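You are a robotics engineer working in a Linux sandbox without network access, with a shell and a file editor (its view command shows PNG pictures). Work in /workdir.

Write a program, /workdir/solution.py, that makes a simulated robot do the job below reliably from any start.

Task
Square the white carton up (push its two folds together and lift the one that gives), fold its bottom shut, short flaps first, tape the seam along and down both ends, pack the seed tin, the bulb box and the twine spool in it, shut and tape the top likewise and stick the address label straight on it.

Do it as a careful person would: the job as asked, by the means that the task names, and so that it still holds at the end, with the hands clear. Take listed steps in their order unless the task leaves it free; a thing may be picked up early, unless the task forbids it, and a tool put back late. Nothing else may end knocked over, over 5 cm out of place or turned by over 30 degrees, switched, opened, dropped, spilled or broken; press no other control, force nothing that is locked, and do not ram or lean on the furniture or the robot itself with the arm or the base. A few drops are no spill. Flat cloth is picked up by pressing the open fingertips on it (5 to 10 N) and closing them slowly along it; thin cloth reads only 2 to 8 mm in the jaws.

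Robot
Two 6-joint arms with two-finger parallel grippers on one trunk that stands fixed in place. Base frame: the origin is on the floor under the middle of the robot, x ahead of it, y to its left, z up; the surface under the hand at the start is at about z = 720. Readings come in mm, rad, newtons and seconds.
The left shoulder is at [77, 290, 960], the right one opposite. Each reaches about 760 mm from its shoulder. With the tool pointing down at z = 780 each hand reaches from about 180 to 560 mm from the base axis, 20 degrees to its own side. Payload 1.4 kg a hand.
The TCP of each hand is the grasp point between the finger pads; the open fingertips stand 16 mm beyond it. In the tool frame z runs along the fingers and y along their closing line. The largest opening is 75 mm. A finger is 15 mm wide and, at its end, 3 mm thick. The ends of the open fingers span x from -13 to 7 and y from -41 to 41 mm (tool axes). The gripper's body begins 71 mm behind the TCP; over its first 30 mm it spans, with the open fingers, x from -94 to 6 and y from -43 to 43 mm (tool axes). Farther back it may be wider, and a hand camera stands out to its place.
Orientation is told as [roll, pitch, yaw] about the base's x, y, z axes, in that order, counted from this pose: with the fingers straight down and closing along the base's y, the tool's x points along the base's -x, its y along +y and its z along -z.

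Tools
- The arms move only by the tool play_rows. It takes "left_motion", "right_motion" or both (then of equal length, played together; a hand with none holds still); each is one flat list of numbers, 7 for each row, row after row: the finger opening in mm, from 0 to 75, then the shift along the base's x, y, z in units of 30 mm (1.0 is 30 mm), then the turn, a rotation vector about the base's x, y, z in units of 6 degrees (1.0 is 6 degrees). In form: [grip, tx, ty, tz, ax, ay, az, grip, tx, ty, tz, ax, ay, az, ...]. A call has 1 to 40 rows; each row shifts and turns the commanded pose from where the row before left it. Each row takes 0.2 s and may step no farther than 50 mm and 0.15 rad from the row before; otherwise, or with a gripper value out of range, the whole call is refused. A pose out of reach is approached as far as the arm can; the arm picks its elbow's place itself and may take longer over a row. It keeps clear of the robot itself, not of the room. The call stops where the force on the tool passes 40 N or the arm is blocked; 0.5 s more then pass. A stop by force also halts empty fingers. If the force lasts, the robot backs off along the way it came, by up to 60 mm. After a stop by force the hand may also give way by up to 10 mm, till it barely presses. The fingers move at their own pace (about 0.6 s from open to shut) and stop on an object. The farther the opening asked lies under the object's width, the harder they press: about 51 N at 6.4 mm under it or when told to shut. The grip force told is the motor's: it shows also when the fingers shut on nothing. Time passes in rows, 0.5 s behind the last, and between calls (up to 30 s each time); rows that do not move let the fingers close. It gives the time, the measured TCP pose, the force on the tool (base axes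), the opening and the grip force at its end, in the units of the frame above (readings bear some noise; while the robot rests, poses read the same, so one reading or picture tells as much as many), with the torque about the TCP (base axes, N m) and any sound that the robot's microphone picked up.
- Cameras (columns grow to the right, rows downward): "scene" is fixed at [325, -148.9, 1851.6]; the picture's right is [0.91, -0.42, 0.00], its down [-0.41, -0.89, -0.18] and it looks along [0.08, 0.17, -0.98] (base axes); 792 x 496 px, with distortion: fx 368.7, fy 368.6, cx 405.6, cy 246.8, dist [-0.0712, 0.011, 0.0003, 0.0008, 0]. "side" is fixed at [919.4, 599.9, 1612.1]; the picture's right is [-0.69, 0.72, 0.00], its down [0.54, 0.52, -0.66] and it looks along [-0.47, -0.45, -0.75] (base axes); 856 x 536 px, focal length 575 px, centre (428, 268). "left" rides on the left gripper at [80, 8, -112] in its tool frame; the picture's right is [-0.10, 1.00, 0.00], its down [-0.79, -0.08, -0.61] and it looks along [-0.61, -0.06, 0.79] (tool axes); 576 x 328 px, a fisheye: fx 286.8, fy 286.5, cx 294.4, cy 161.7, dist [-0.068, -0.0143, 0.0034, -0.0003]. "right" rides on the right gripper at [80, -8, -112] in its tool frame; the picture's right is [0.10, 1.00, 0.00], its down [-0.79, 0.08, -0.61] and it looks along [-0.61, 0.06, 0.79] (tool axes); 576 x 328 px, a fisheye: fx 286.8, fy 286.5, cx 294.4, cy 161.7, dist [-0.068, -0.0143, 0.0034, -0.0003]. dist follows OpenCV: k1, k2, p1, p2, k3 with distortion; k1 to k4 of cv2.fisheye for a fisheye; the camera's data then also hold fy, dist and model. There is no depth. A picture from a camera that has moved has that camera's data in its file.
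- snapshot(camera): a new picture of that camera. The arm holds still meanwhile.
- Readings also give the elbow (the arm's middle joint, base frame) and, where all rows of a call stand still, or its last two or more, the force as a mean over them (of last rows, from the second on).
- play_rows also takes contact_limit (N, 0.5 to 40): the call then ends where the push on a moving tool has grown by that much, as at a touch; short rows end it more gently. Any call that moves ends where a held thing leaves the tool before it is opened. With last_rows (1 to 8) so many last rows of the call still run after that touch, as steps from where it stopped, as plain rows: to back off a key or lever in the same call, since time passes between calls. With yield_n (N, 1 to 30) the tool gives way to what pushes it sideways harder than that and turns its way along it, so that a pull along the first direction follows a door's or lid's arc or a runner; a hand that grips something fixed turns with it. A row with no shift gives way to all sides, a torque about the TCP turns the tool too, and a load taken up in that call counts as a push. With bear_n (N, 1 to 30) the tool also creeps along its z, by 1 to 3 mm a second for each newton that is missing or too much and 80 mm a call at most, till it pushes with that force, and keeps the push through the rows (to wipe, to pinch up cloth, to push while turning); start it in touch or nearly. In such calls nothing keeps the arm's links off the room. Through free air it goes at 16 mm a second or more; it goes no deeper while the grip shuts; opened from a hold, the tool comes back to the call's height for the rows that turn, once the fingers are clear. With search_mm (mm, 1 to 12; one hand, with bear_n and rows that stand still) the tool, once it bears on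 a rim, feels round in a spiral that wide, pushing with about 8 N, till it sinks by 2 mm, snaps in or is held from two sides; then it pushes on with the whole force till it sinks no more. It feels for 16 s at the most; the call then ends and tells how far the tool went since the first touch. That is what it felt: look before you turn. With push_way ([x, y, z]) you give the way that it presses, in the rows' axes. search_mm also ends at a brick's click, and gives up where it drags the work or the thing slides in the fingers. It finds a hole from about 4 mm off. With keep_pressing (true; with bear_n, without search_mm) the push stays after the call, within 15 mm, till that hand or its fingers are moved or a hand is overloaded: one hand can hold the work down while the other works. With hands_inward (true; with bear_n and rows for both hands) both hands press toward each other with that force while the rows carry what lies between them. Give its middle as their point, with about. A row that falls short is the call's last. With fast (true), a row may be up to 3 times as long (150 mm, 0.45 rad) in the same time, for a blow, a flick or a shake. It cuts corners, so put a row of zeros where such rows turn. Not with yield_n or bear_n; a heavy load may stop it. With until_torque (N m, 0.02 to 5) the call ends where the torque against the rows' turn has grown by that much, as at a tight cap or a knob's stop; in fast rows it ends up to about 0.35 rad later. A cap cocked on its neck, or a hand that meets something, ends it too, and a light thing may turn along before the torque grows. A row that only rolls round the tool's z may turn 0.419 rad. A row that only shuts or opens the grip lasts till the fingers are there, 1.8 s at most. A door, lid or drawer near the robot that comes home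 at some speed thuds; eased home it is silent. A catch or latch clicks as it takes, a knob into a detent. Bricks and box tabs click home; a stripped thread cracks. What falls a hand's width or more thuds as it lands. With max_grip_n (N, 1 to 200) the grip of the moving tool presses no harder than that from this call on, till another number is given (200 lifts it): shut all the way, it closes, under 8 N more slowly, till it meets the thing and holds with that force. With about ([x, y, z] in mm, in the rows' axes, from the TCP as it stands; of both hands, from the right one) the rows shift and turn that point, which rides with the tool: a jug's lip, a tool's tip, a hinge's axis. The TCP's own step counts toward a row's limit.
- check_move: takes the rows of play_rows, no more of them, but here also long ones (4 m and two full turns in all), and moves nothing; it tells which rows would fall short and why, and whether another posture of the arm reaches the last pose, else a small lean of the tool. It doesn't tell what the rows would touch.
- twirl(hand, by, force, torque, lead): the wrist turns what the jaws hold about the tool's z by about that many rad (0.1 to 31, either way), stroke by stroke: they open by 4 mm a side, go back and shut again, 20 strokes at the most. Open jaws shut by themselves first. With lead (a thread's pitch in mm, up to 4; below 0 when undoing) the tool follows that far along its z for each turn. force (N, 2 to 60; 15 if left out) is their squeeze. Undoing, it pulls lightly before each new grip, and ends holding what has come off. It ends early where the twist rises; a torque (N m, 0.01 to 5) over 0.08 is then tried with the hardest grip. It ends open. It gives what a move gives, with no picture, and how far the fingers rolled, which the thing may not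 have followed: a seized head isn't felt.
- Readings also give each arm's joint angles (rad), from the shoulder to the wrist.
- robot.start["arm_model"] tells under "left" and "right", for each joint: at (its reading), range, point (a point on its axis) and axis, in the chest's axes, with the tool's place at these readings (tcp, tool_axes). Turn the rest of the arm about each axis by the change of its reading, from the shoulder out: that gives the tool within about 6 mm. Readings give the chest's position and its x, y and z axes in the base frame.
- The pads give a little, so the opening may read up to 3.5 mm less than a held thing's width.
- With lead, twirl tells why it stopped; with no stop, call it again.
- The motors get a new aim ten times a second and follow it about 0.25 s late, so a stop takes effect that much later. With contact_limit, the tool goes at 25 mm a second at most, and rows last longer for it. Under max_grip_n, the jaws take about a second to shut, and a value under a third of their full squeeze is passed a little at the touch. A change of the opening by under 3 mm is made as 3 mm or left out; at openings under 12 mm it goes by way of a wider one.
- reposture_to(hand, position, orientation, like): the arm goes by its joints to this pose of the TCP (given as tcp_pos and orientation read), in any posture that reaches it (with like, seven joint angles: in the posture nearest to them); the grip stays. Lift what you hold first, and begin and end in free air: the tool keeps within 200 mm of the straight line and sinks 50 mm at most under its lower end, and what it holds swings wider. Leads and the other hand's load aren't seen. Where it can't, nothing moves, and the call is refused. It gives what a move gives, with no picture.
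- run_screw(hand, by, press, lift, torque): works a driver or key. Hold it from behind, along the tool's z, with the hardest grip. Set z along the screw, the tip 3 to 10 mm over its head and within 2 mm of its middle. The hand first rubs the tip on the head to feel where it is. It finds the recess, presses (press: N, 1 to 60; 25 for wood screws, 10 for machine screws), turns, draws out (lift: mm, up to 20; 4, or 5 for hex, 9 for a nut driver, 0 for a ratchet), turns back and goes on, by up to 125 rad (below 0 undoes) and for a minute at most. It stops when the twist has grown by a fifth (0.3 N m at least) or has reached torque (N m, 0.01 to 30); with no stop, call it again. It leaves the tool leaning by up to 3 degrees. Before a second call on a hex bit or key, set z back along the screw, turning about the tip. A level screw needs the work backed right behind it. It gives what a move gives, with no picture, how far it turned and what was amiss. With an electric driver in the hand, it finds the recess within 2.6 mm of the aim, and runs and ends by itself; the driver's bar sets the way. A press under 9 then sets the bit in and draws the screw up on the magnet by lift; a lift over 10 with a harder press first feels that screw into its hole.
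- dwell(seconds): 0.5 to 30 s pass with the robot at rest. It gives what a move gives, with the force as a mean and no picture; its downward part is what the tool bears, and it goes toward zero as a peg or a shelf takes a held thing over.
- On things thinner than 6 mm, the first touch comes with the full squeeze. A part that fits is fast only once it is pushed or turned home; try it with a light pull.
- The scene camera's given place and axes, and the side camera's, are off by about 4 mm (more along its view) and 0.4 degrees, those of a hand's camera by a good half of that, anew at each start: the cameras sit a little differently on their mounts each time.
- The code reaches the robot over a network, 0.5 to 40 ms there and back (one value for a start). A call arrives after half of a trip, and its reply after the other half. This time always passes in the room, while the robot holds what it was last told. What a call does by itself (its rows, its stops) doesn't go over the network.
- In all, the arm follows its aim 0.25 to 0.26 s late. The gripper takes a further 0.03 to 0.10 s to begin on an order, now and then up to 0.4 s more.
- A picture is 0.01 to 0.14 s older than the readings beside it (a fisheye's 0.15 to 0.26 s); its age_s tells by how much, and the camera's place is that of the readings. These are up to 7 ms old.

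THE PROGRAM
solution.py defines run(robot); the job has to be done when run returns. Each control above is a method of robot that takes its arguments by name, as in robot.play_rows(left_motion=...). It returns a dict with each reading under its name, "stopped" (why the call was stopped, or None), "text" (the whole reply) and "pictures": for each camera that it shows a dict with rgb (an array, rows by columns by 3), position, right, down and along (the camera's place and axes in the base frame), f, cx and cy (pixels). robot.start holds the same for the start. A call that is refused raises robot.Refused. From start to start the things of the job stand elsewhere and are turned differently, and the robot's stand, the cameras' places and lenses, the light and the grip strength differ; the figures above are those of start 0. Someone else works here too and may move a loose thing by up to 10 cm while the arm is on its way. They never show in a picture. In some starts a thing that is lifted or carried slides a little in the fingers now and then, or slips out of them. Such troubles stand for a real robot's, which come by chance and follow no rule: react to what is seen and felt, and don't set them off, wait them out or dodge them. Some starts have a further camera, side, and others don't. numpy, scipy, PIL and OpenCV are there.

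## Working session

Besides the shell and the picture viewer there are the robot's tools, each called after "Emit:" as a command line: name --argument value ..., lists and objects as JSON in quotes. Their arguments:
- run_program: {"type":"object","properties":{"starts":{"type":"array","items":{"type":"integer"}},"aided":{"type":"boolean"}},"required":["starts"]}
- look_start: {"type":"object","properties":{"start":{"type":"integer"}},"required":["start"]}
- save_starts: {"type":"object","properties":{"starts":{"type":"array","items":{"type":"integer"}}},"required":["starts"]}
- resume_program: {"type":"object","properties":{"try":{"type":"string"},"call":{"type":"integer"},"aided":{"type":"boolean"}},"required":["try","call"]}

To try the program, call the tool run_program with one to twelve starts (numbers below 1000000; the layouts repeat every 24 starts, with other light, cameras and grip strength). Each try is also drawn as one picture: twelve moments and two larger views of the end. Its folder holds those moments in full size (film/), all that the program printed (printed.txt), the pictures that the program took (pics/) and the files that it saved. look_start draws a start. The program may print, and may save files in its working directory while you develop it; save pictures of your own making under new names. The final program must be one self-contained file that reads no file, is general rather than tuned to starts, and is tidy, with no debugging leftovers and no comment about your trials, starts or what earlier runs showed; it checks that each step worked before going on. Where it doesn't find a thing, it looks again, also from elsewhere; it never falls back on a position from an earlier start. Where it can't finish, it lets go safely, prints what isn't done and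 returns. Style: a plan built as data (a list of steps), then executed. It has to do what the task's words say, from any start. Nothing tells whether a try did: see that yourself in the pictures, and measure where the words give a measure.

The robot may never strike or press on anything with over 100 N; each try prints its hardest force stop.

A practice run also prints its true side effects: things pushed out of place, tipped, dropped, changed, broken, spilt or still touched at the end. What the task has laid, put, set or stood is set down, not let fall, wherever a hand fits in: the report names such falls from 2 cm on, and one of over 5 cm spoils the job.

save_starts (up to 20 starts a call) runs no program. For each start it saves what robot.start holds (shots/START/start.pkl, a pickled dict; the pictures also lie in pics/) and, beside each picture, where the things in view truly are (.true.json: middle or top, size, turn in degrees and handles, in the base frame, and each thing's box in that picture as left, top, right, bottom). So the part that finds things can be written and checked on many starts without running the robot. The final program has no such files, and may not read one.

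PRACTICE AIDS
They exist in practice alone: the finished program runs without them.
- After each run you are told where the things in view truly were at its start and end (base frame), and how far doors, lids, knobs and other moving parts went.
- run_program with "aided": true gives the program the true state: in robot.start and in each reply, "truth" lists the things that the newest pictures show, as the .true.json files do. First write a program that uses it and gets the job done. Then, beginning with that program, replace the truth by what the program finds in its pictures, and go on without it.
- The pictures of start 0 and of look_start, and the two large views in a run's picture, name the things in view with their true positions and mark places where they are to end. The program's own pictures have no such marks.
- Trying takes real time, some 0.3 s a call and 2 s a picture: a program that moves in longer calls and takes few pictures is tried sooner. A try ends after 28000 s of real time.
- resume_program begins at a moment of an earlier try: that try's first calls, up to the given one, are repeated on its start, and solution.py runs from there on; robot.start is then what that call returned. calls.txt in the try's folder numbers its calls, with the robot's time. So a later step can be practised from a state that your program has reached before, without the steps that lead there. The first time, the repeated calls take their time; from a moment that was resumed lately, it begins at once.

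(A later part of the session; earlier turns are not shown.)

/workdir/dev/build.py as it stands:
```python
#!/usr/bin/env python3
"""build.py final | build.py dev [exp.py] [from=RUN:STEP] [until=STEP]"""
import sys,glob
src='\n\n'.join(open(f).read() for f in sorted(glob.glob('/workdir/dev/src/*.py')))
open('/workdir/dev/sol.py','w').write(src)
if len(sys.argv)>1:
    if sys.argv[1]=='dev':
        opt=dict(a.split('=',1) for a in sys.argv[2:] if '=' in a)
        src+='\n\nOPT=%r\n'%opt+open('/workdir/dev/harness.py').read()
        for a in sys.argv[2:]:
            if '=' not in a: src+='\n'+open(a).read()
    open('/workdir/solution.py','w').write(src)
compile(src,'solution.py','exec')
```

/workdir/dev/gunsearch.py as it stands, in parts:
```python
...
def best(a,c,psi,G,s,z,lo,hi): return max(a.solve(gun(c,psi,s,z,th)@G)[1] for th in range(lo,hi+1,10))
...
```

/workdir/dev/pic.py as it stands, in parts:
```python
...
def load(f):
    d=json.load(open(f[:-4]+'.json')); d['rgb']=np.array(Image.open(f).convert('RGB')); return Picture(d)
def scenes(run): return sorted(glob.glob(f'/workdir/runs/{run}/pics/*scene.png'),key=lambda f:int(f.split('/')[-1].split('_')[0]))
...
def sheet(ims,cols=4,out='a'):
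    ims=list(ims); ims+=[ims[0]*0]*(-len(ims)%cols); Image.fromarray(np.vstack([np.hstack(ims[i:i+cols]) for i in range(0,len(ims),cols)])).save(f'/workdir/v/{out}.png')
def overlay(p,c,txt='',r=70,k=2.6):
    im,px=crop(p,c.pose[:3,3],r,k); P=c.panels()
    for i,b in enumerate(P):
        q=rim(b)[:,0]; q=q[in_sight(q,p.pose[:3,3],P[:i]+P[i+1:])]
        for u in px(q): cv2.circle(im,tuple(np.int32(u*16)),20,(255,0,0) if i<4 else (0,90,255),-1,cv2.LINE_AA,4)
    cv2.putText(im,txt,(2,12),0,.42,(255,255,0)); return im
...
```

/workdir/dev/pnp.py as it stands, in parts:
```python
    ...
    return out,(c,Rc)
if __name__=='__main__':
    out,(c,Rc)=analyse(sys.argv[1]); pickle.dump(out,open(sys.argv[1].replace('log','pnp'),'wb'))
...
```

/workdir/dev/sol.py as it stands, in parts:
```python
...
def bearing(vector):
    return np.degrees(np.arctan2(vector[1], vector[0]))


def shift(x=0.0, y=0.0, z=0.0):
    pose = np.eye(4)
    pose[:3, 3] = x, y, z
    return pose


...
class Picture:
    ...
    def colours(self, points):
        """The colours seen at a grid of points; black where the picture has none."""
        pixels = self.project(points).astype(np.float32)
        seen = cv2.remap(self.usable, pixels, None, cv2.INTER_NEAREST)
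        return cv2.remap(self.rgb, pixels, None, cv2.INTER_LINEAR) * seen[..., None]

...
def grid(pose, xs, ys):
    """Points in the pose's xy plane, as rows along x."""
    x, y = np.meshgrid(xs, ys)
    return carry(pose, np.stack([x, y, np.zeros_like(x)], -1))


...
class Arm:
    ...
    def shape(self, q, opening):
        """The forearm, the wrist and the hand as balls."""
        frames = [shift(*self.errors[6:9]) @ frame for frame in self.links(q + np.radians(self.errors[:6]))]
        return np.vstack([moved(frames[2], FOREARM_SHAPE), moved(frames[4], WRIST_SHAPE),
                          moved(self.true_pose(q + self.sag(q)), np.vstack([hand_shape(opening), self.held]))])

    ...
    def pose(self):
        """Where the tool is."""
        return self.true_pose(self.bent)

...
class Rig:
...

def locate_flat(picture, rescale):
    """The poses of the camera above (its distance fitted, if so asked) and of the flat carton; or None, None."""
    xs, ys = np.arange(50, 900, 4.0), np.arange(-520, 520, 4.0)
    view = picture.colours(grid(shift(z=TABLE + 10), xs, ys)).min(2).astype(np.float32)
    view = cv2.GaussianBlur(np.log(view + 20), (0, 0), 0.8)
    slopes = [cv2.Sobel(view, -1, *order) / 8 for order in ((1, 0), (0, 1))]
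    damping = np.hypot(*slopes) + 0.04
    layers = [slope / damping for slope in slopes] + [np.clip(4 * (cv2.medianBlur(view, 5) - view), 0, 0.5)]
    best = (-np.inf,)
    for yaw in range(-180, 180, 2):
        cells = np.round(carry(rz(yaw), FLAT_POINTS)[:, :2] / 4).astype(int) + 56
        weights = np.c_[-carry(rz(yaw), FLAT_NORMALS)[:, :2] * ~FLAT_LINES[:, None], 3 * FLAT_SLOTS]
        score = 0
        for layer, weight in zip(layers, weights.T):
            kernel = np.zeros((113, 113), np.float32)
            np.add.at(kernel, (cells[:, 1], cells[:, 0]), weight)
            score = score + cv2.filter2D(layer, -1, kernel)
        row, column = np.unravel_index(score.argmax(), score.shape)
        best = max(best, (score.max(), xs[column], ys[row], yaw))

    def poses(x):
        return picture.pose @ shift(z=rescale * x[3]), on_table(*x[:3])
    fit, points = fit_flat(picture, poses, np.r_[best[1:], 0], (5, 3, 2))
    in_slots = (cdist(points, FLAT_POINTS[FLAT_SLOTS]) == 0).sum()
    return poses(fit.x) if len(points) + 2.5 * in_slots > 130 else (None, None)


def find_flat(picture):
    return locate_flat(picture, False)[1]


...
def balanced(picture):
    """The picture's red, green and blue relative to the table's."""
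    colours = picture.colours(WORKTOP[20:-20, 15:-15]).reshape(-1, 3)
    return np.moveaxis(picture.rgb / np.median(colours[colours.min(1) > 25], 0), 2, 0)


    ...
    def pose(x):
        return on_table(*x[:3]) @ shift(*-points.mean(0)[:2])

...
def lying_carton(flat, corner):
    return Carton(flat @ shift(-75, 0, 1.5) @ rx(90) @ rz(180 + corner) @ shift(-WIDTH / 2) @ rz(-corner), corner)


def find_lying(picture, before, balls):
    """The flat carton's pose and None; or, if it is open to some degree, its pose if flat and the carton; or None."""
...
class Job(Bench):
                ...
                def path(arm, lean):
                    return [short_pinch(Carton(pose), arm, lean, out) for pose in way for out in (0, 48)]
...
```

View /workdir/v/a.png

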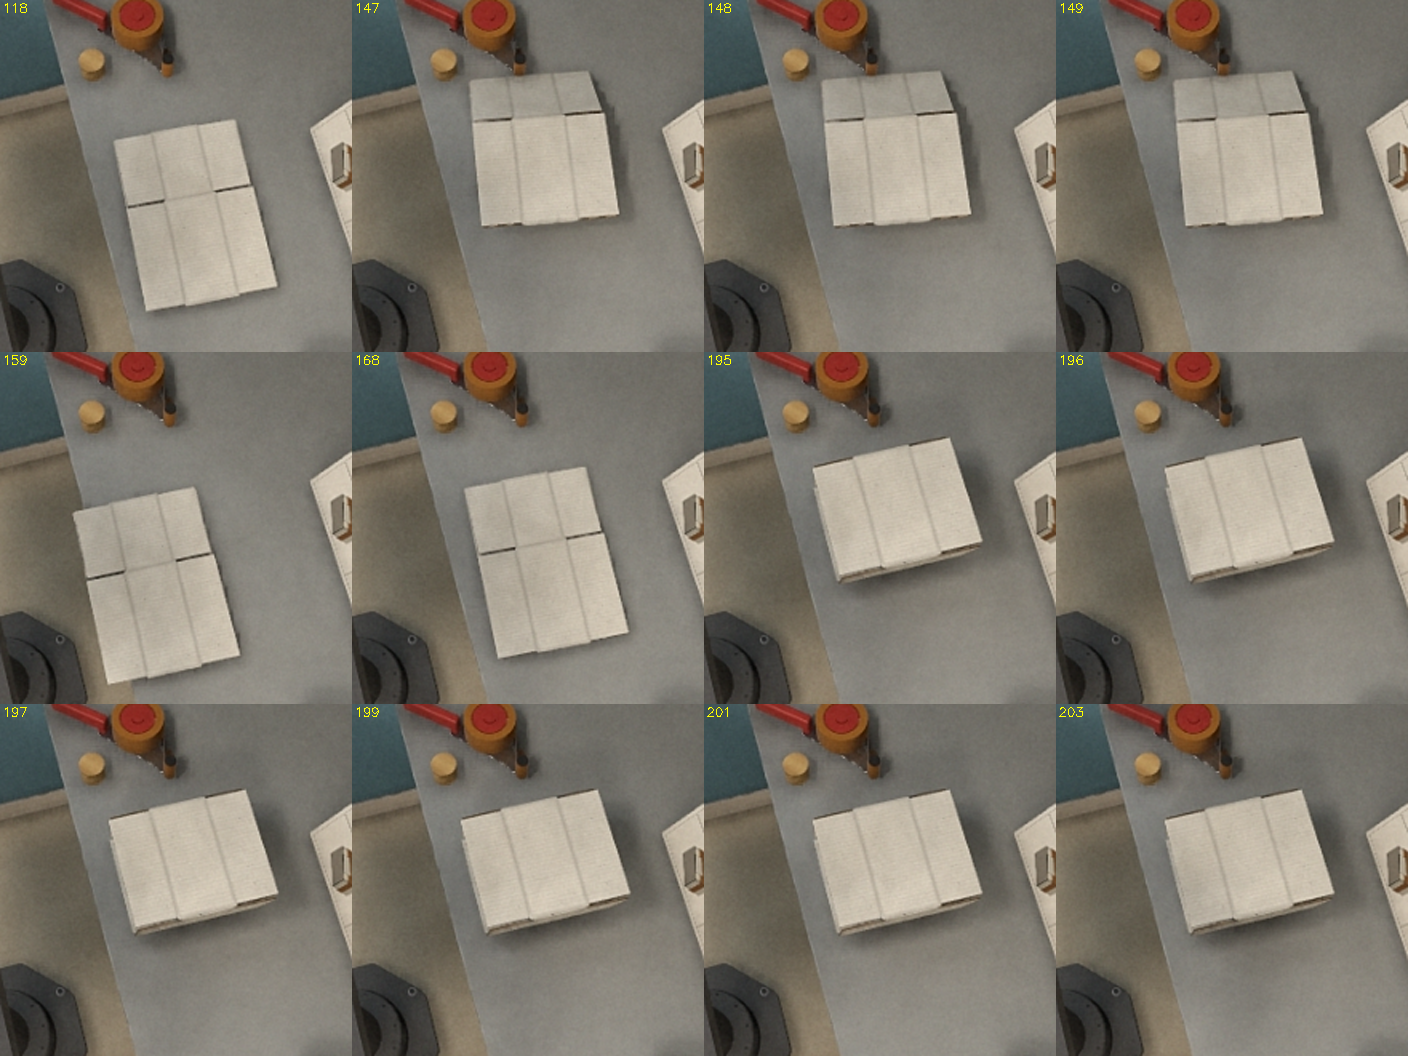

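```bash
cd /workdir/dev && python3 build.py >/dev/null; cat > d40.py <<'E'
from pic import *
import time
fs={int(f.split('/')[-1].split('_')[0]):f for f in scenes('108_start147')}
p0=load(fs[0]); cam,flat=locate_flat(p0,True); print(cam[:3,3]-p0.pose[:3,3])
def L(n):
    p=load(fs[n]); p.pose=cam; return p
def show(T): return None if T is None else (T[:2,3].round(1),round(bearing(T[:,0]),1))
before=find_flat(L(118)); print(show(before))
ims=[]; balls=np.array([[0,0,900,10.]])
for n in (147,148,149,159,168,195,196,197):
    p=L(n); t=time.time()
    c,f=locate_flat(p,False)
    r=find_lying(p,before,balls)
    print(n,'flat',show(f),'lying',r and (show(r[0]),r[1] and (r[1].corner,r[1].flaps)),round(time.time()-t,1))
    if r:
        before=r[0]
        ims.append(overlay(p,r[1] or lying_carton(r[0],4),str(n),r=90,k=2))
sheet(ims)
E
python3 d40.py
```

```text
[-0.2 -0.6  2.6]
(array([533.5,  32.7]), np.float64(-94.6))
147 flat None lying ((array([556.5, 155. ]), np.float64(-100.1)), (np.float64(26.7), (0.0, 2.0, 3.0, -2.0, 0.0, 0.0, 0.0, 0.0))) 12.5
148 flat None lying ((array([555.3, 149.2]), np.float64(-100.1)), (np.float64(29.3), (-2.0, 6.0, 6.0, -4.0, 0.0, 0.0, 0.0, 0.0))) 12.6
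149 flat None lying ((array([554.9, 149.3]), np.float64(-100.1)), (np.float64(29.3), (-2.0, 3.0, 6.0, -4.0, 0.0, 0.0, 0.0, 0.0))) 12.5
159 flat (array([449.7,  17.2]), np.float64(-92.8)) lying ((array([449.7,  17.2]), np.float64(-92.8)), None) 2.6
168 flat (array([534.4,  42.9]), np.float64(-94.1)) lying ((array([534.4,  42.9]), np.float64(-94.1)), None) 2.6
195 flat None lying ((array([538.1,  48.3]), np.float64(-91.2)), (np.float64(79.0), (1.0, 0.0, 0.0, 0.0, 0.0, 0.0, 0.0, 0.0))) 12.2
196 flat None lying ((array([538.1,  48.3]), np.float64(-91.2)), (np.float64(79.0), (1.0, 0.0, 0.0, 0.0, 0.0, 0.0, 0.0, 0.0))) 12.8
197 flat None lying ((array([538.1,  48.3]), np.float64(-91.2)), (np.float64(79.0), (1.0, 0.0, 0.0, 0.0, 0.0, 0.0, 0.0, 0.0))) 13.4
```

View /workdir/v/a.png

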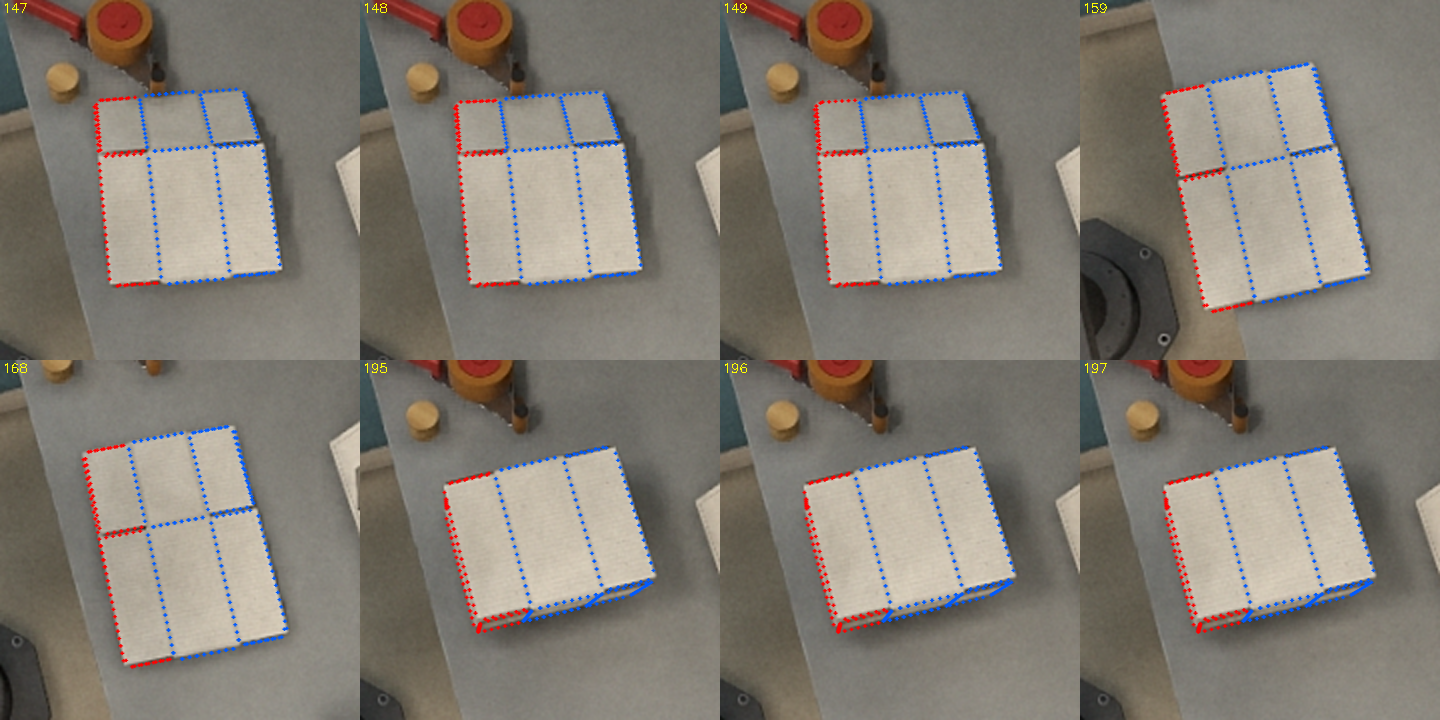

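```bash
cd /workdir/dev && cat > d41.py <<'E'
from pic import *
import sol, inspect, os
from multiprocessing import Pool
src=inspect.getsource(sol.locate_flat).replace("return poses(fit.x) if len(points) + 2.5 * in_slots > 130 else (None, None)","return poses(fit.x), len(points), in_slots, best[0]").replace('def locate_flat','def lf')
exec(src,sol.__dict__)
def one(a):
    run,f,cam=a
    p=load(f); p.pose=cam
    (c,flat),n,s,b=sol.lf(p,False)
    # share of the flat's face that is card-coloured
    col=np.moveaxis(balanced(p),0,2) if np.shape(balanced(p))[0]==3 else balanced(p)
    g=p.colours(grid(flat@shift(z=9),range(-168,169,8),range(-114,115,8))).min(2)
    return run,os.path.basename(f)[:3],flat[:2,3].round(0),round(bearing(flat[:,0])),n,int(s),n+2.5*s,round(b,1),np.percentile(g,[3,10,50,90]).round(0)
if __name__=='__main__':
    jobs=[]
    for run in sorted(glob.glob('/workdir/runs/108_start*')):
        run=os.path.basename(run); fs=scenes(run)
        cam=locate_flat(load(fs[1]),True)[0]
        jobs+=[(run,f,cam) for f in fs[15:(28 if '147' in run else 24)]]
    with Pool(os.cpu_count()) as P:
        for r in P.imap(one,jobs): print(*r)
E
nproc; time python3 d41.py | sed 's/108_start//' | cut -c1-110
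```

```text
2
142 085 [478. -50.] -120 170 16 210.0 144.3 [141. 152. 163. 177.]
142 108 [478. -50.] -120 170 16 210.0 144.5 [142. 152. 163. 177.]
142 109 [478. -50.] -120 170 16 210.0 144.4 [142. 152. 163. 177.]
142 119 [532.  36.] -96 169 16 209.0 140.6 [143. 152. 162. 172.]
142 120 [532.  36.] -96 169 16 209.0 140.7 [142. 153. 162. 171.]
142 141 [ 882. -130.] -94 76 7 93.5 67.5 [ 47. 104. 162. 186.]
142 142 [ 882. -130.] -94 75 7 92.5 68.0 [ 46. 104. 162. 185.]
142 161 [ 882. -130.] -94 74 7 91.5 76.3 [ 45. 101. 162. 181.]
142 162 [ 882. -130.] -94 74 6 89.0 76.4 [ 44. 100. 161. 181.]
143 126 [504.  34.] -83 155 16 195.0 133.0 [140. 146. 157. 169.]
143 127 [504.  34.] -83 155 16 195.0 133.1 [139. 146. 157. 169.]
143 128 [504.  34.] -83 155 16 195.0 132.9 [140. 146. 157. 169.]
143 143 [504.  34.] -83 155 16 195.0 132.7 [140. 146. 157. 169.]
143 144 [504.  34.] -83 154 16 194.0 132.8 [140. 146. 157. 170.]
143 153 [529.  52.] -99 153 16 193.0 140.8 [141. 148. 159. 170.]
143 154 [529.  52.] -99 152 16 192.0 141.0 [142. 148. 159. 169.]
143 177 [544. 157.] 171 44 0 44.0 55.8 [107. 118. 170. 176.]
143 178 [544. 163.] -5 46 0 46.0 55.7 [103. 115. 170. 176.]
144 097 [471. -12.] -87 160 16 200.0 140.0 [150. 161. 172. 187.]
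144 098 [471. -12.] -87 157 16 197.0 140.1 [151. 161. 172. 186.]
144 116 [471. -12.] -87 162 16 202.0 140.1 [150. 161. 172. 187.]
144 117 [471. -12.] -87 159 16 199.0 140.3 [149. 162. 172. 187.]
144 127 [526.  34.] -94 152 16 192.0 141.9 [156. 164. 179. 188.]
144 128 [526.  34.] -94 151 16 191.0 141.9 [156. 164. 178. 188.]
144 151 [537. 129.] 2 47 1 49.5 63.7 [114. 129. 186. 194.]
144 152 [529. 128.] 2 50 0 50.0 63.4 [113. 126. 186. 194.]
144 171 [473. 388.] 89 65 0 65.0 61.2 [ 37.  79. 127. 138.]
147 080 [504. -60.] -97 158 16 198.0 141.3 [143. 151. 163. 177.]
147 105 [504. -60.] -97 160 16 200.0 140.9 [144. 151. 164. 177.]
147 106 [504. -60.] -97 159 16 199.0 140.8 [144. 151. 164. 177.]
147 117 [534.  33.] -95 151 16 191.0 141.9 [143. 151. 163. 174.]
147 118 [534.  33.] -95 151 16 191.0 141.6 [143. 151. 163. 174.]
147 147 [272. 187.] 89 70 0 70.0 67.1 [ 71.  75.  88. 111.]
147 148 [272. 187.] 89 70 0 70.0 64.8 [ 71.  76.  88. 111.]
147 149 [272. 187.] 89 74 0 74.0 67.1 [ 71.  76.  88. 111.]
147 159 [450.  17.] -93 163 16 203.0 139.4 [137. 147. 158. 171.]
147 168 [535.  43.] -94 153 16 193.0 142.6 [143. 151. 162. 173.]
147 195 [536. 145.] -2 108 10 133.0 96.8 [104. 110. 170. 179.]
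147 196 [536. 145.] -2 106 10 131.0 96.0 [104. 110. 170. 179.]
147 197 [535. 145.] -2 104 3 111.5 95.9 [105. 110. 170. 179.]
148 130 [477.  27.] -79 160 16 200.0 140.5 [151. 161. 173. 185.]
148 131 [477.  27.] -79 161 16 201.0 140.8 [151. 160. 173. 185.]
148 132 [477.  27.] -79 161 16 201.0 140.9 [151. 160. 173. 186.]
148 149 [477.  27.] -79 163 16 203.0 140.7 [150. 160. 173. 186.]
148 150 [477.  27.] -79 162 16 202.0 140.7 [151. 160. 173. 185.]
148 159 [529.  69.] -102 156 16 196.0 143.2 [155. 163. 176. 185.]
148 160 [529.  69.] -102 156 16 196.0 142.9 [155. 163. 176. 185.]
148 186 [ 860. -143.] -5 74 0 74.0 70.5 [ 86. 108. 195. 210.]
148 187 [ 860. -143.] -5 78 0 78.0 71.3 [ 87. 106. 195. 211.]
152 128 [515.  23.] -85 153 16 193.0 135.8 [137. 143. 156. 168.]
152 129 [515.  23.] -85 156 16 196.0 135.5 [137. 143. 156. 168.]
152 130 [515.  23.] -85 153 16 193.0 135.9 [137. 143. 157. 168.]
152 149 [515.  23.] -85 157 16 197.0 135.5 [137. 143. 156. 168.]
152 150 [515.  23.] -85 153 16 193.0 135.6 [137. 143. 157. 168.]
152 159 [529.  47.] -99 150 16 190.0 136.4 [136. 145. 159. 167.]
152 160 [529.  47.] -99 151 16 191.0 136.5 [136. 145. 159. 168.]
152 182 [550. 153.] -7 80 2 85.0 81.9 [102. 113. 166. 173.]
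152 183 [550. 154.] -7 80 2 85.0 81.3 [101. 113. 166. 173.]
153 081 [493. -19.] -80 168 16 208.0 145.5 [150. 160. 170. 185.]
153 104 [493. -20.] -80 167 16 207.0 145.4 [150. 160. 171. 185.]
153 105 [493. -20.] -80 167 16 207.0 145.3 [150. 160. 170. 186.]
153 115 [501.  78.] -92 166 16 206.0 143.1 [153. 162. 173. 187.]
153 125 [528.  46.] -96 165 16 205.0 142.5 [153. 162. 175. 188.]
153 126 [528.  46.] -96 165 16 205.0 142.7 [154. 162. 174. 188.]
153 151 [558. 175.] 175 64 0 64.0 83.1 [115. 128. 188. 196.]
153 152 [558. 175.] 175 63 0 63.0 82.9 [115. 128. 189. 196.]
153 171 [ 501. -316.] -89 62 2 67.0 57.5 [ 67.  93. 130. 142.]
154 081 [525.  22.] 9 167 16 207.0 141.0 [125. 133. 142. 154.]
154 102 [525.  22.] 9 168 16 208.0 140.5 [126. 134. 143. 155.]
154 103 [525.  22.] 9 167 16 207.0 140.6 [125. 134. 143. 155.]
154 114 [503. 107.] -43 170 16 210.0 140.3 [128. 135. 145. 157.]
154 124 [534. 103.] -95 170 16 210.0 137.9 [126. 135. 147. 154.]
154 134 [538. 103.] -110 169 16 209.0 142.9 [125. 134. 147. 153.]
154 135 [538. 103.] -110 168 16 208.0 143.0 [124. 135. 147. 153.]
154 163 [855. -36.] 86 47 3 54.5 59.7 [ 41. 101. 155. 170.]
154 164 [855. -36.] 86 46 3 53.5 59.4 [ 45.  99. 155. 170.]
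155 099 [484.  33.] -99 160 16 200.0 140.3 [125. 132. 141. 154.]
155 100 [484.  33.] -99 161 16 201.0 140.7 [125. 132. 141. 154.]
155 120 [484.  33.] -99 160 16 200.0 140.6 [126. 132. 142. 153.]
155 121 [484.  33.] -99 160 16 200.0 140.6 [125. 132. 141. 154.]
155 131 [450.  81.] -100 158 16 198.0 142.8 [124. 132. 142. 154.]
155 141 [526.  88.] -106 159 16 199.0 143.2 [128. 135. 148. 155.]
155 142 [526.  88.] -106 158 16 198.0 143.5 [127. 135. 147. 155.]
155 165 [877. -85.] 94 62 2 67.0 75.3 [ 58. 103. 155. 167.]
155 166 [877. -84.] 94 63 3 70.5 74.4 [ 61. 103. 154. 167.]
156 089 [447. -54.] -92 169 16 209.0 141.5 [141. 150. 162. 174.]
156 091 [447. -54.] -92 170 16 210.0 142.2 [146. 151. 167. 182.]
156 093 [447. -54.] -92 170 16 210.0 141.3 [145. 156. 162. 179.]
156 098 [447. -54.] -92 169 16 209.0 140.8 [144. 154. 165. 183.]
156 099 [447. -54.] -92 169 16 209.0 140.8 [144. 154. 165. 183.]
156 100 [447. -54.] -92 169 16 209.0 140.9 [144. 154. 165. 183.]
156 101 [447. -54.] -92 169 16 209.0 140.9 [144. 154. 165. 183.]
156 125 [447. -54.] -92 169 16 209.0 141.5 [142. 150. 162. 173.]
156 126 [447. -54.] -92 169 16 209.0 141.4 [141. 150. 162. 173.]
157 074 [410. -73.] -91 168 16 208.0 136.8 [138. 146. 160. 175.]
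157 091 [410. -73.] -91 169 16 209.0 136.3 [138. 147. 161. 176.]
157 092 [410. -73.] -91 168 16 208.0 136.3 [137. 147. 161. 176.]
157 103 [527.  33.] -93 161 16 201.0 137.3 [135. 145. 157. 170.]
157 104 [527.  33.] -93 163 16 203.0 137.2 [136. 145. 157. 170.]
157 132 [ 855. -104.] 89 61 2 66.0 72.3 [ 73. 121. 174. 194.]
157 133 [ 855. -106.] 89 64 3 71.5 72.9 [ 71. 118. 174. 194.]
157 152 [ 856. -104.] 89 67 1 69.5 73.4 [ 84. 120. 173. 189.]
157 153 [ 855. -103.] 89 62 1 64.5 73.1 [ 85. 120. 173. 189.]
164 100 [515.  70.] -75 169 16 209.0 139.6 [158. 166. 180. 192.]
164 101 [515.  70.] -75 169 16 209.0 139.6 [158. 166. 180. 192.]
164 125 [515.  70.] -75 169 16 209.0 139.7 [158. 166. 180. 192.]
164 126 [515.  70.] -75 169 16 209.0 139.7 [158. 166. 180. 192.]
164 136 [531.  63.] -99 158 16 198.0 140.3 [158. 166. 180. 190.]
164 137 [531.  63.] -99 158 16 198.0 140.5 [157. 166. 180. 190.]
164 163 [544.  94.] -102 151 16 191.0 141.4 [157. 167. 182. 190.]
164 185 [600.  93.] 81 54 0 54.0 54.4 [112. 121. 188. 199.]
164 186 [ 284. -231.] 89 45 0 45.0 54.2 [ 93. 110. 132. 147.]
real	1m41.615s
user	3m3.977s
sys	0m0.143s
```

```bash
cd /workdir/dev && cat > d42.py <<'E'
from pic import *
import sol, inspect, os
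from multiprocessing import Pool
src=inspect.getsource(sol.locate_flat).replace("return poses(fit.x) if len(points) + 2.5 * in_slots > 130 else (None, None)","return poses(fit.x), len(points), in_slots, best[0]").replace('def locate_flat','def lf')
exec(src,sol.__dict__)
def one(f):
    p=load(f)
    (c,flat),n,s,b=sol.lf(p,True)
    return f.split('/')[3],n+2.5*s
if __name__=='__main__':
    jobs=sorted(glob.glob('/workdir/shots/*/pics/000_scene.png'))+[scenes(os.path.basename(r))[1] for r in sorted(glob.glob('/workdir/runs/108_start*'))]
    with Pool(2) as P: print([f'{a}:{b:.0f}' for a,b in P.imap(one,jobs)])
E
time python3 d42.py; cat ../runs/108_start152/printed.txt | cut -c1-150; cat src/35_things.py
```

```text
['0:181', '1:177', '10:160', '100:193', '101:162', '102:179', '103:158', '104:166', '105:187', '106:175', '107:193', '108:206', '109:137', '11:188', '110:209', '111:182', '112:153', '113:200', '114:163', '115:159', '116:193', '117:196', '118:157', '119:167', '12:169', '13:208', '14:206', '15:193', '16:170', '17:187', '18:190', '19:172', '2:173', '20:172', '21:192', '22:156', '23:141', '3:155', '4:187', '5:201', '6:175', '7:194', '8:167', '9:206', '108_start142:210', '108_start143:195', '108_start144:200', '108_start147:192', '108_start148:200', '108_start152:197', '108_start153:208', '108_start154:207', '108_start155:200', '108_start156:209', '108_start157:209', '108_start164:209']
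Laying the tape gun down: stopped in row 28 (left hand): the held thing left the tool; the commanded pose is now the measured one.
Trying to tape the bottom: the left hand has no reach or no room.
Trying to tape the bottom: the left hand has no reach or no room.
Trying to tape the bottom: the left hand has no reach or no room.
Trying to tape the bottom: the left hand has no reach or no room.
Trying to tape the bottom: the left hand has no reach or no room.
Trying to tape the bottom: the left hand has no reach or no room.
Not done: tape the bottom; line the carton up; turn it over; pack the seed tin; pack the bulb box; pack the twine spool; crease the short top flaps; f
# ---------------------------------------------------------------- the loose things
# A thing's frame lies on the table under its middle, x along its length.

TIN, BULBS, SPOOL, FEEDER, LABEL, GUN = "seed tin", "bulb box", "twine spool", "feeder", "label", "tape gun"
UPSET_GUN = "tape gun on its edge"
SIZES = {TIN: (95, 56, 28), BULBS: (105, 55, 40), SPOOL: (52, 52, 40), FEEDER: (118, 120, 75), LABEL: (114, 76, 75)}
WEIGHTS = {TIN: 1.1, BULBS: 1.5, SPOOL: 0.5, GUN: 4.0}
GUN_REST, GUN_ON_EDGE = shift(z=29), shift(z=55) @ ry(-21) @ rx(-90) @ shift(*-HUB)
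COMPASS = np.array([(cos(a), sin(a)) for a in range(0, 360, 10)])
WORKTOP = grid(shift(z=TABLE), np.arange(230, 900, 10.0), np.arange(-740, 740, 10.0))

# Tests on red, green and blue, taken relative to the table's.
TINTS = {
    TIN: lambda r, g, b: (g > 1.14 * r) & (g > 1.14 * b) & (g > 0.2),
    BULBS: lambda r, g, b: (b > 1.25 * g) & (r > 1.08 * g) & (b > r) & (b > 0.2),
    SPOOL: lambda r, g, b: (r > 1.33 * b) & (g > 0.74 * r) & (g > 1.15 * b) & (r > 0.3),
    LABEL: lambda r, g, b: (b > 1.3) & (b > 0.8 * r),
    GUN: lambda r, g, b: (r > 2.1 * g) & (b > 0.62 * g) & (r > 0.3),
    UPSET_GUN: lambda r, g, b: (r > 1.9 * b) & (r > 1.35 * g) & (r > 0.25),
}


def cuboid(xs, ys, zs):
    return np.array([(x, y, z) for x in np.linspace(*xs, 3) for y in np.linspace(*ys, 3) for z in zs])


def ring(x, y, z, radius):
    return np.c_[radius * COMPASS + (x, y), np.full(len(COMPASS), z)]


def outline(name):
    """Points that span the coloured part of a thing."""
    handle = cuboid((-294, -171), (HANDLE - 10.5, HANDLE + 10.5), (-16, 16))
    if name == GUN:
        return carry(GUN_REST, np.vstack([handle, ring(*HUB[:2], 26, 37)]))
    if name == UPSET_GUN:
        rolls = [ring(*axis, z, radius) for axis, radius in ((HUB[:2], 55), ((0, 0), ROLLER + 3)) for z in (-24, 24)]
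        return carry(GUN_ON_EDGE, np.vstack([handle, *rolls]))
    length, width, height = SIZES[name]
    if name == SPOOL:
        return np.vstack([ring(0, 0, z, width / 2) for z in (0, height)])
    return cuboid((-length / 2, length / 2), (-width / 2, width / 2), (height * (name == LABEL), height))


def solids(name, pose):
    """A thing on the table as blocks."""
    if name == GUN:
        return [block(pose, (-296, -160), (HANDLE - 12, HANDLE + 12), (0, 46)),
                block(pose, (-70, 13), (-13, 45), (0, 58)),
                *(block(pose @ shift(*HUB) @ rz(a), (-55, 55), (-23, 23), (0, 58)) for a in (0, 45, 90, 135))]
    length, width, height = SIZES[name]
    return [block(pose, (-length / 2, length / 2), (-width / 2, width / 2), ((height - 1) * (name == LABEL), height))]


def balanced(picture):
    """The picture's red, green and blue relative to the table's."""
    colours = picture.colours(WORKTOP[20:-20, 15:-15]).reshape(-1, 3)
    return np.moveaxis(picture.rgb / np.median(colours[colours.min(1) > 25], 0), 2, 0)


def patches(picture, name, neck):
    """The sizeable patches of a thing's colour over the table, parted where they are narrower than a neck.

    Each comes as its pixels, about where it is, and a pixel's size there.
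    """
    table = WORKTOP.reshape(-1, 3) + 25 * Z
    seen = picture.project(table)
    scales = norm(table - picture.pose[:3, 3], axis=1) / picture.focal[0]
    mask = TINTS[name](*balanced(picture))
    mask = ndimage.binary_propagation(ndimage.binary_erosion(mask), np.ones((3, 3)), mask)
    depth = ndimage.distance_transform_edt(ndimage.binary_fill_holes(mask) if name == LABEL else mask, scales.min())
    reach, nearest = ndimage.distance_transform_edt(depth <= neck / 2, scales.min(), return_indices=True)
    labels = ndimage.label(reach <= (scales.min() if name in SIZES else 25 + neck / 2))[0][tuple(nearest)]
    labels *= mask & (reach <= 0.8 * neck)
    for label in np.flatnonzero(np.bincount(labels[labels > 0]) > 40):
        pixels = np.argwhere(labels == label)[:, ::-1]
        distances = norm(seen - pixels.mean(0), axis=1)
        scale = scales[distances.argmin()]
        sharp = scale < 1.8 or not picture.fisheye
        if sharp and distances.min() * scale < 13 and 900 < len(pixels) * scale ** 2 < 24000:
            yield pixels, table[distances.argmin()], scale


def fit_thing(picture, name, pixels, place, scale):
    """How badly a thing's outline matches the hull of a patch at best, and its pose then."""
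    points, hull = outline(name), (pixels @ COMPASS.T).max(0)

    def pose(x):
        return on_table(*x[:3]) @ shift(*-points.mean(0)[:2])

    def misfit(x):
        return np.r_[((picture.project(carry(pose(x), points)) @ COMPASS.T).max(0) - hull) * scale + x[3], x[3]]
    fit = min((least_squares(misfit, [*place[:2], yaw, 0], loss="soft_l1", f_scale=2, max_nfev=25)
               for yaw in range(0, 180 if name in SIZES else 360, 60)), key=lambda fit: norm(fit.fun))
    return np.sqrt(np.mean(fit.fun ** 2)), pose(fit.x)


def find_thing(picture, name):
    """A thing's pose from its coloured patch, or None."""
    for neck in (0, 14, 28):
        fits = [fit_thing(picture, name, *patch) for patch in patches(picture, name, neck)]
        error, pose = min(fits, key=lambda fit: fit[0], default=(np.inf, None))
        if error < {LABEL: 2.0, UPSET_GUN: 4.5}.get(name, 3.5):
            return pose
    return None


def find_upset_gun(picture):
    """The place under the gun's hub if it stands on its roll, or None. The red handle tells it from a strip of tape."""
    pose = find_thing(picture, UPSET_GUN)
    if pose is None:
        return None
    handle = picture.project(carry(pose @ GUN_ON_EDGE, [(-232, HANDLE, 0)]))
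    return pose if read_at(TINTS[GUN](*balanced(picture)), handle, 0).all() else None


def hub_outline(picture, gun):
    """At what radius the dark ring round the gun's hub shows, in the directions toward the handle."""
    radii = np.arange(22, 52, 0.25)
    spokes = [ring(*HUB[:2], 55, radius)[12:25] for radius in radii]
    return radii[picture.colours(carry(gun, spokes)).sum(2).argmin(0)]


def face_view(picture, face, length, width):
    """A piece of a flat face, in grey and as if seen from straight above."""
    points = grid(face, np.arange(-length, length, 4) / 2, np.arange(-width, width, 4) / 2)
    return np.float32(picture.colours(points).mean(2))


def find_print(picture, face, pattern):
    """By how much a pattern is turned on a face, or None if it does not show there."""
    views = {turn: face_view(picture, face @ rz(turn), 220, 180) for turn in range(-45, 46)}
    match, turn = max((cv2.matchTemplate(views[turn], pattern, cv2.TM_CCOEFF_NORMED).max(), turn) for turn in views)
    return turn if match > 0.6 else None


def find_board(picture, flat):
    """The instruction board that leans behind the work, as blocks."""
    points = grid(shift(z=TABLE), np.arange(620, 1000, 4.0), np.arange(-500, 500, 4.0))
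    inside = (abs(carry(inverse(flat), points))[..., :2] < [192, 139]).all(-1)
    bright = (read_at(balanced(picture).min(0), picture.project(points)) > 1.25) & ~inside
    labels, count = ndimage.label(ndimage.binary_opening(ndimage.binary_fill_holes(bright), iterations=2))
    if not count:
        return []
    board = labels == np.bincount(labels[labels > 0]).argmax()
    x, y = points[board.any(1), board.argmax(1)[board.any(1)], :2].T
    line = least_squares(lambda k: np.polyval(k, y) - x, [0, np.median(x)], loss="cauchy", f_scale=4)
    y = y[abs(line.fun) < 60]
    foot = on_table(line.x[1], 0, -np.degrees(np.arctan(line.x[0])))
    return [block(foot @ ry(25), (0, 150), (y.min(), y.max()), (0, 300))]
real	0m40.386s
user	1m19.180s
sys	0m0.078s
```

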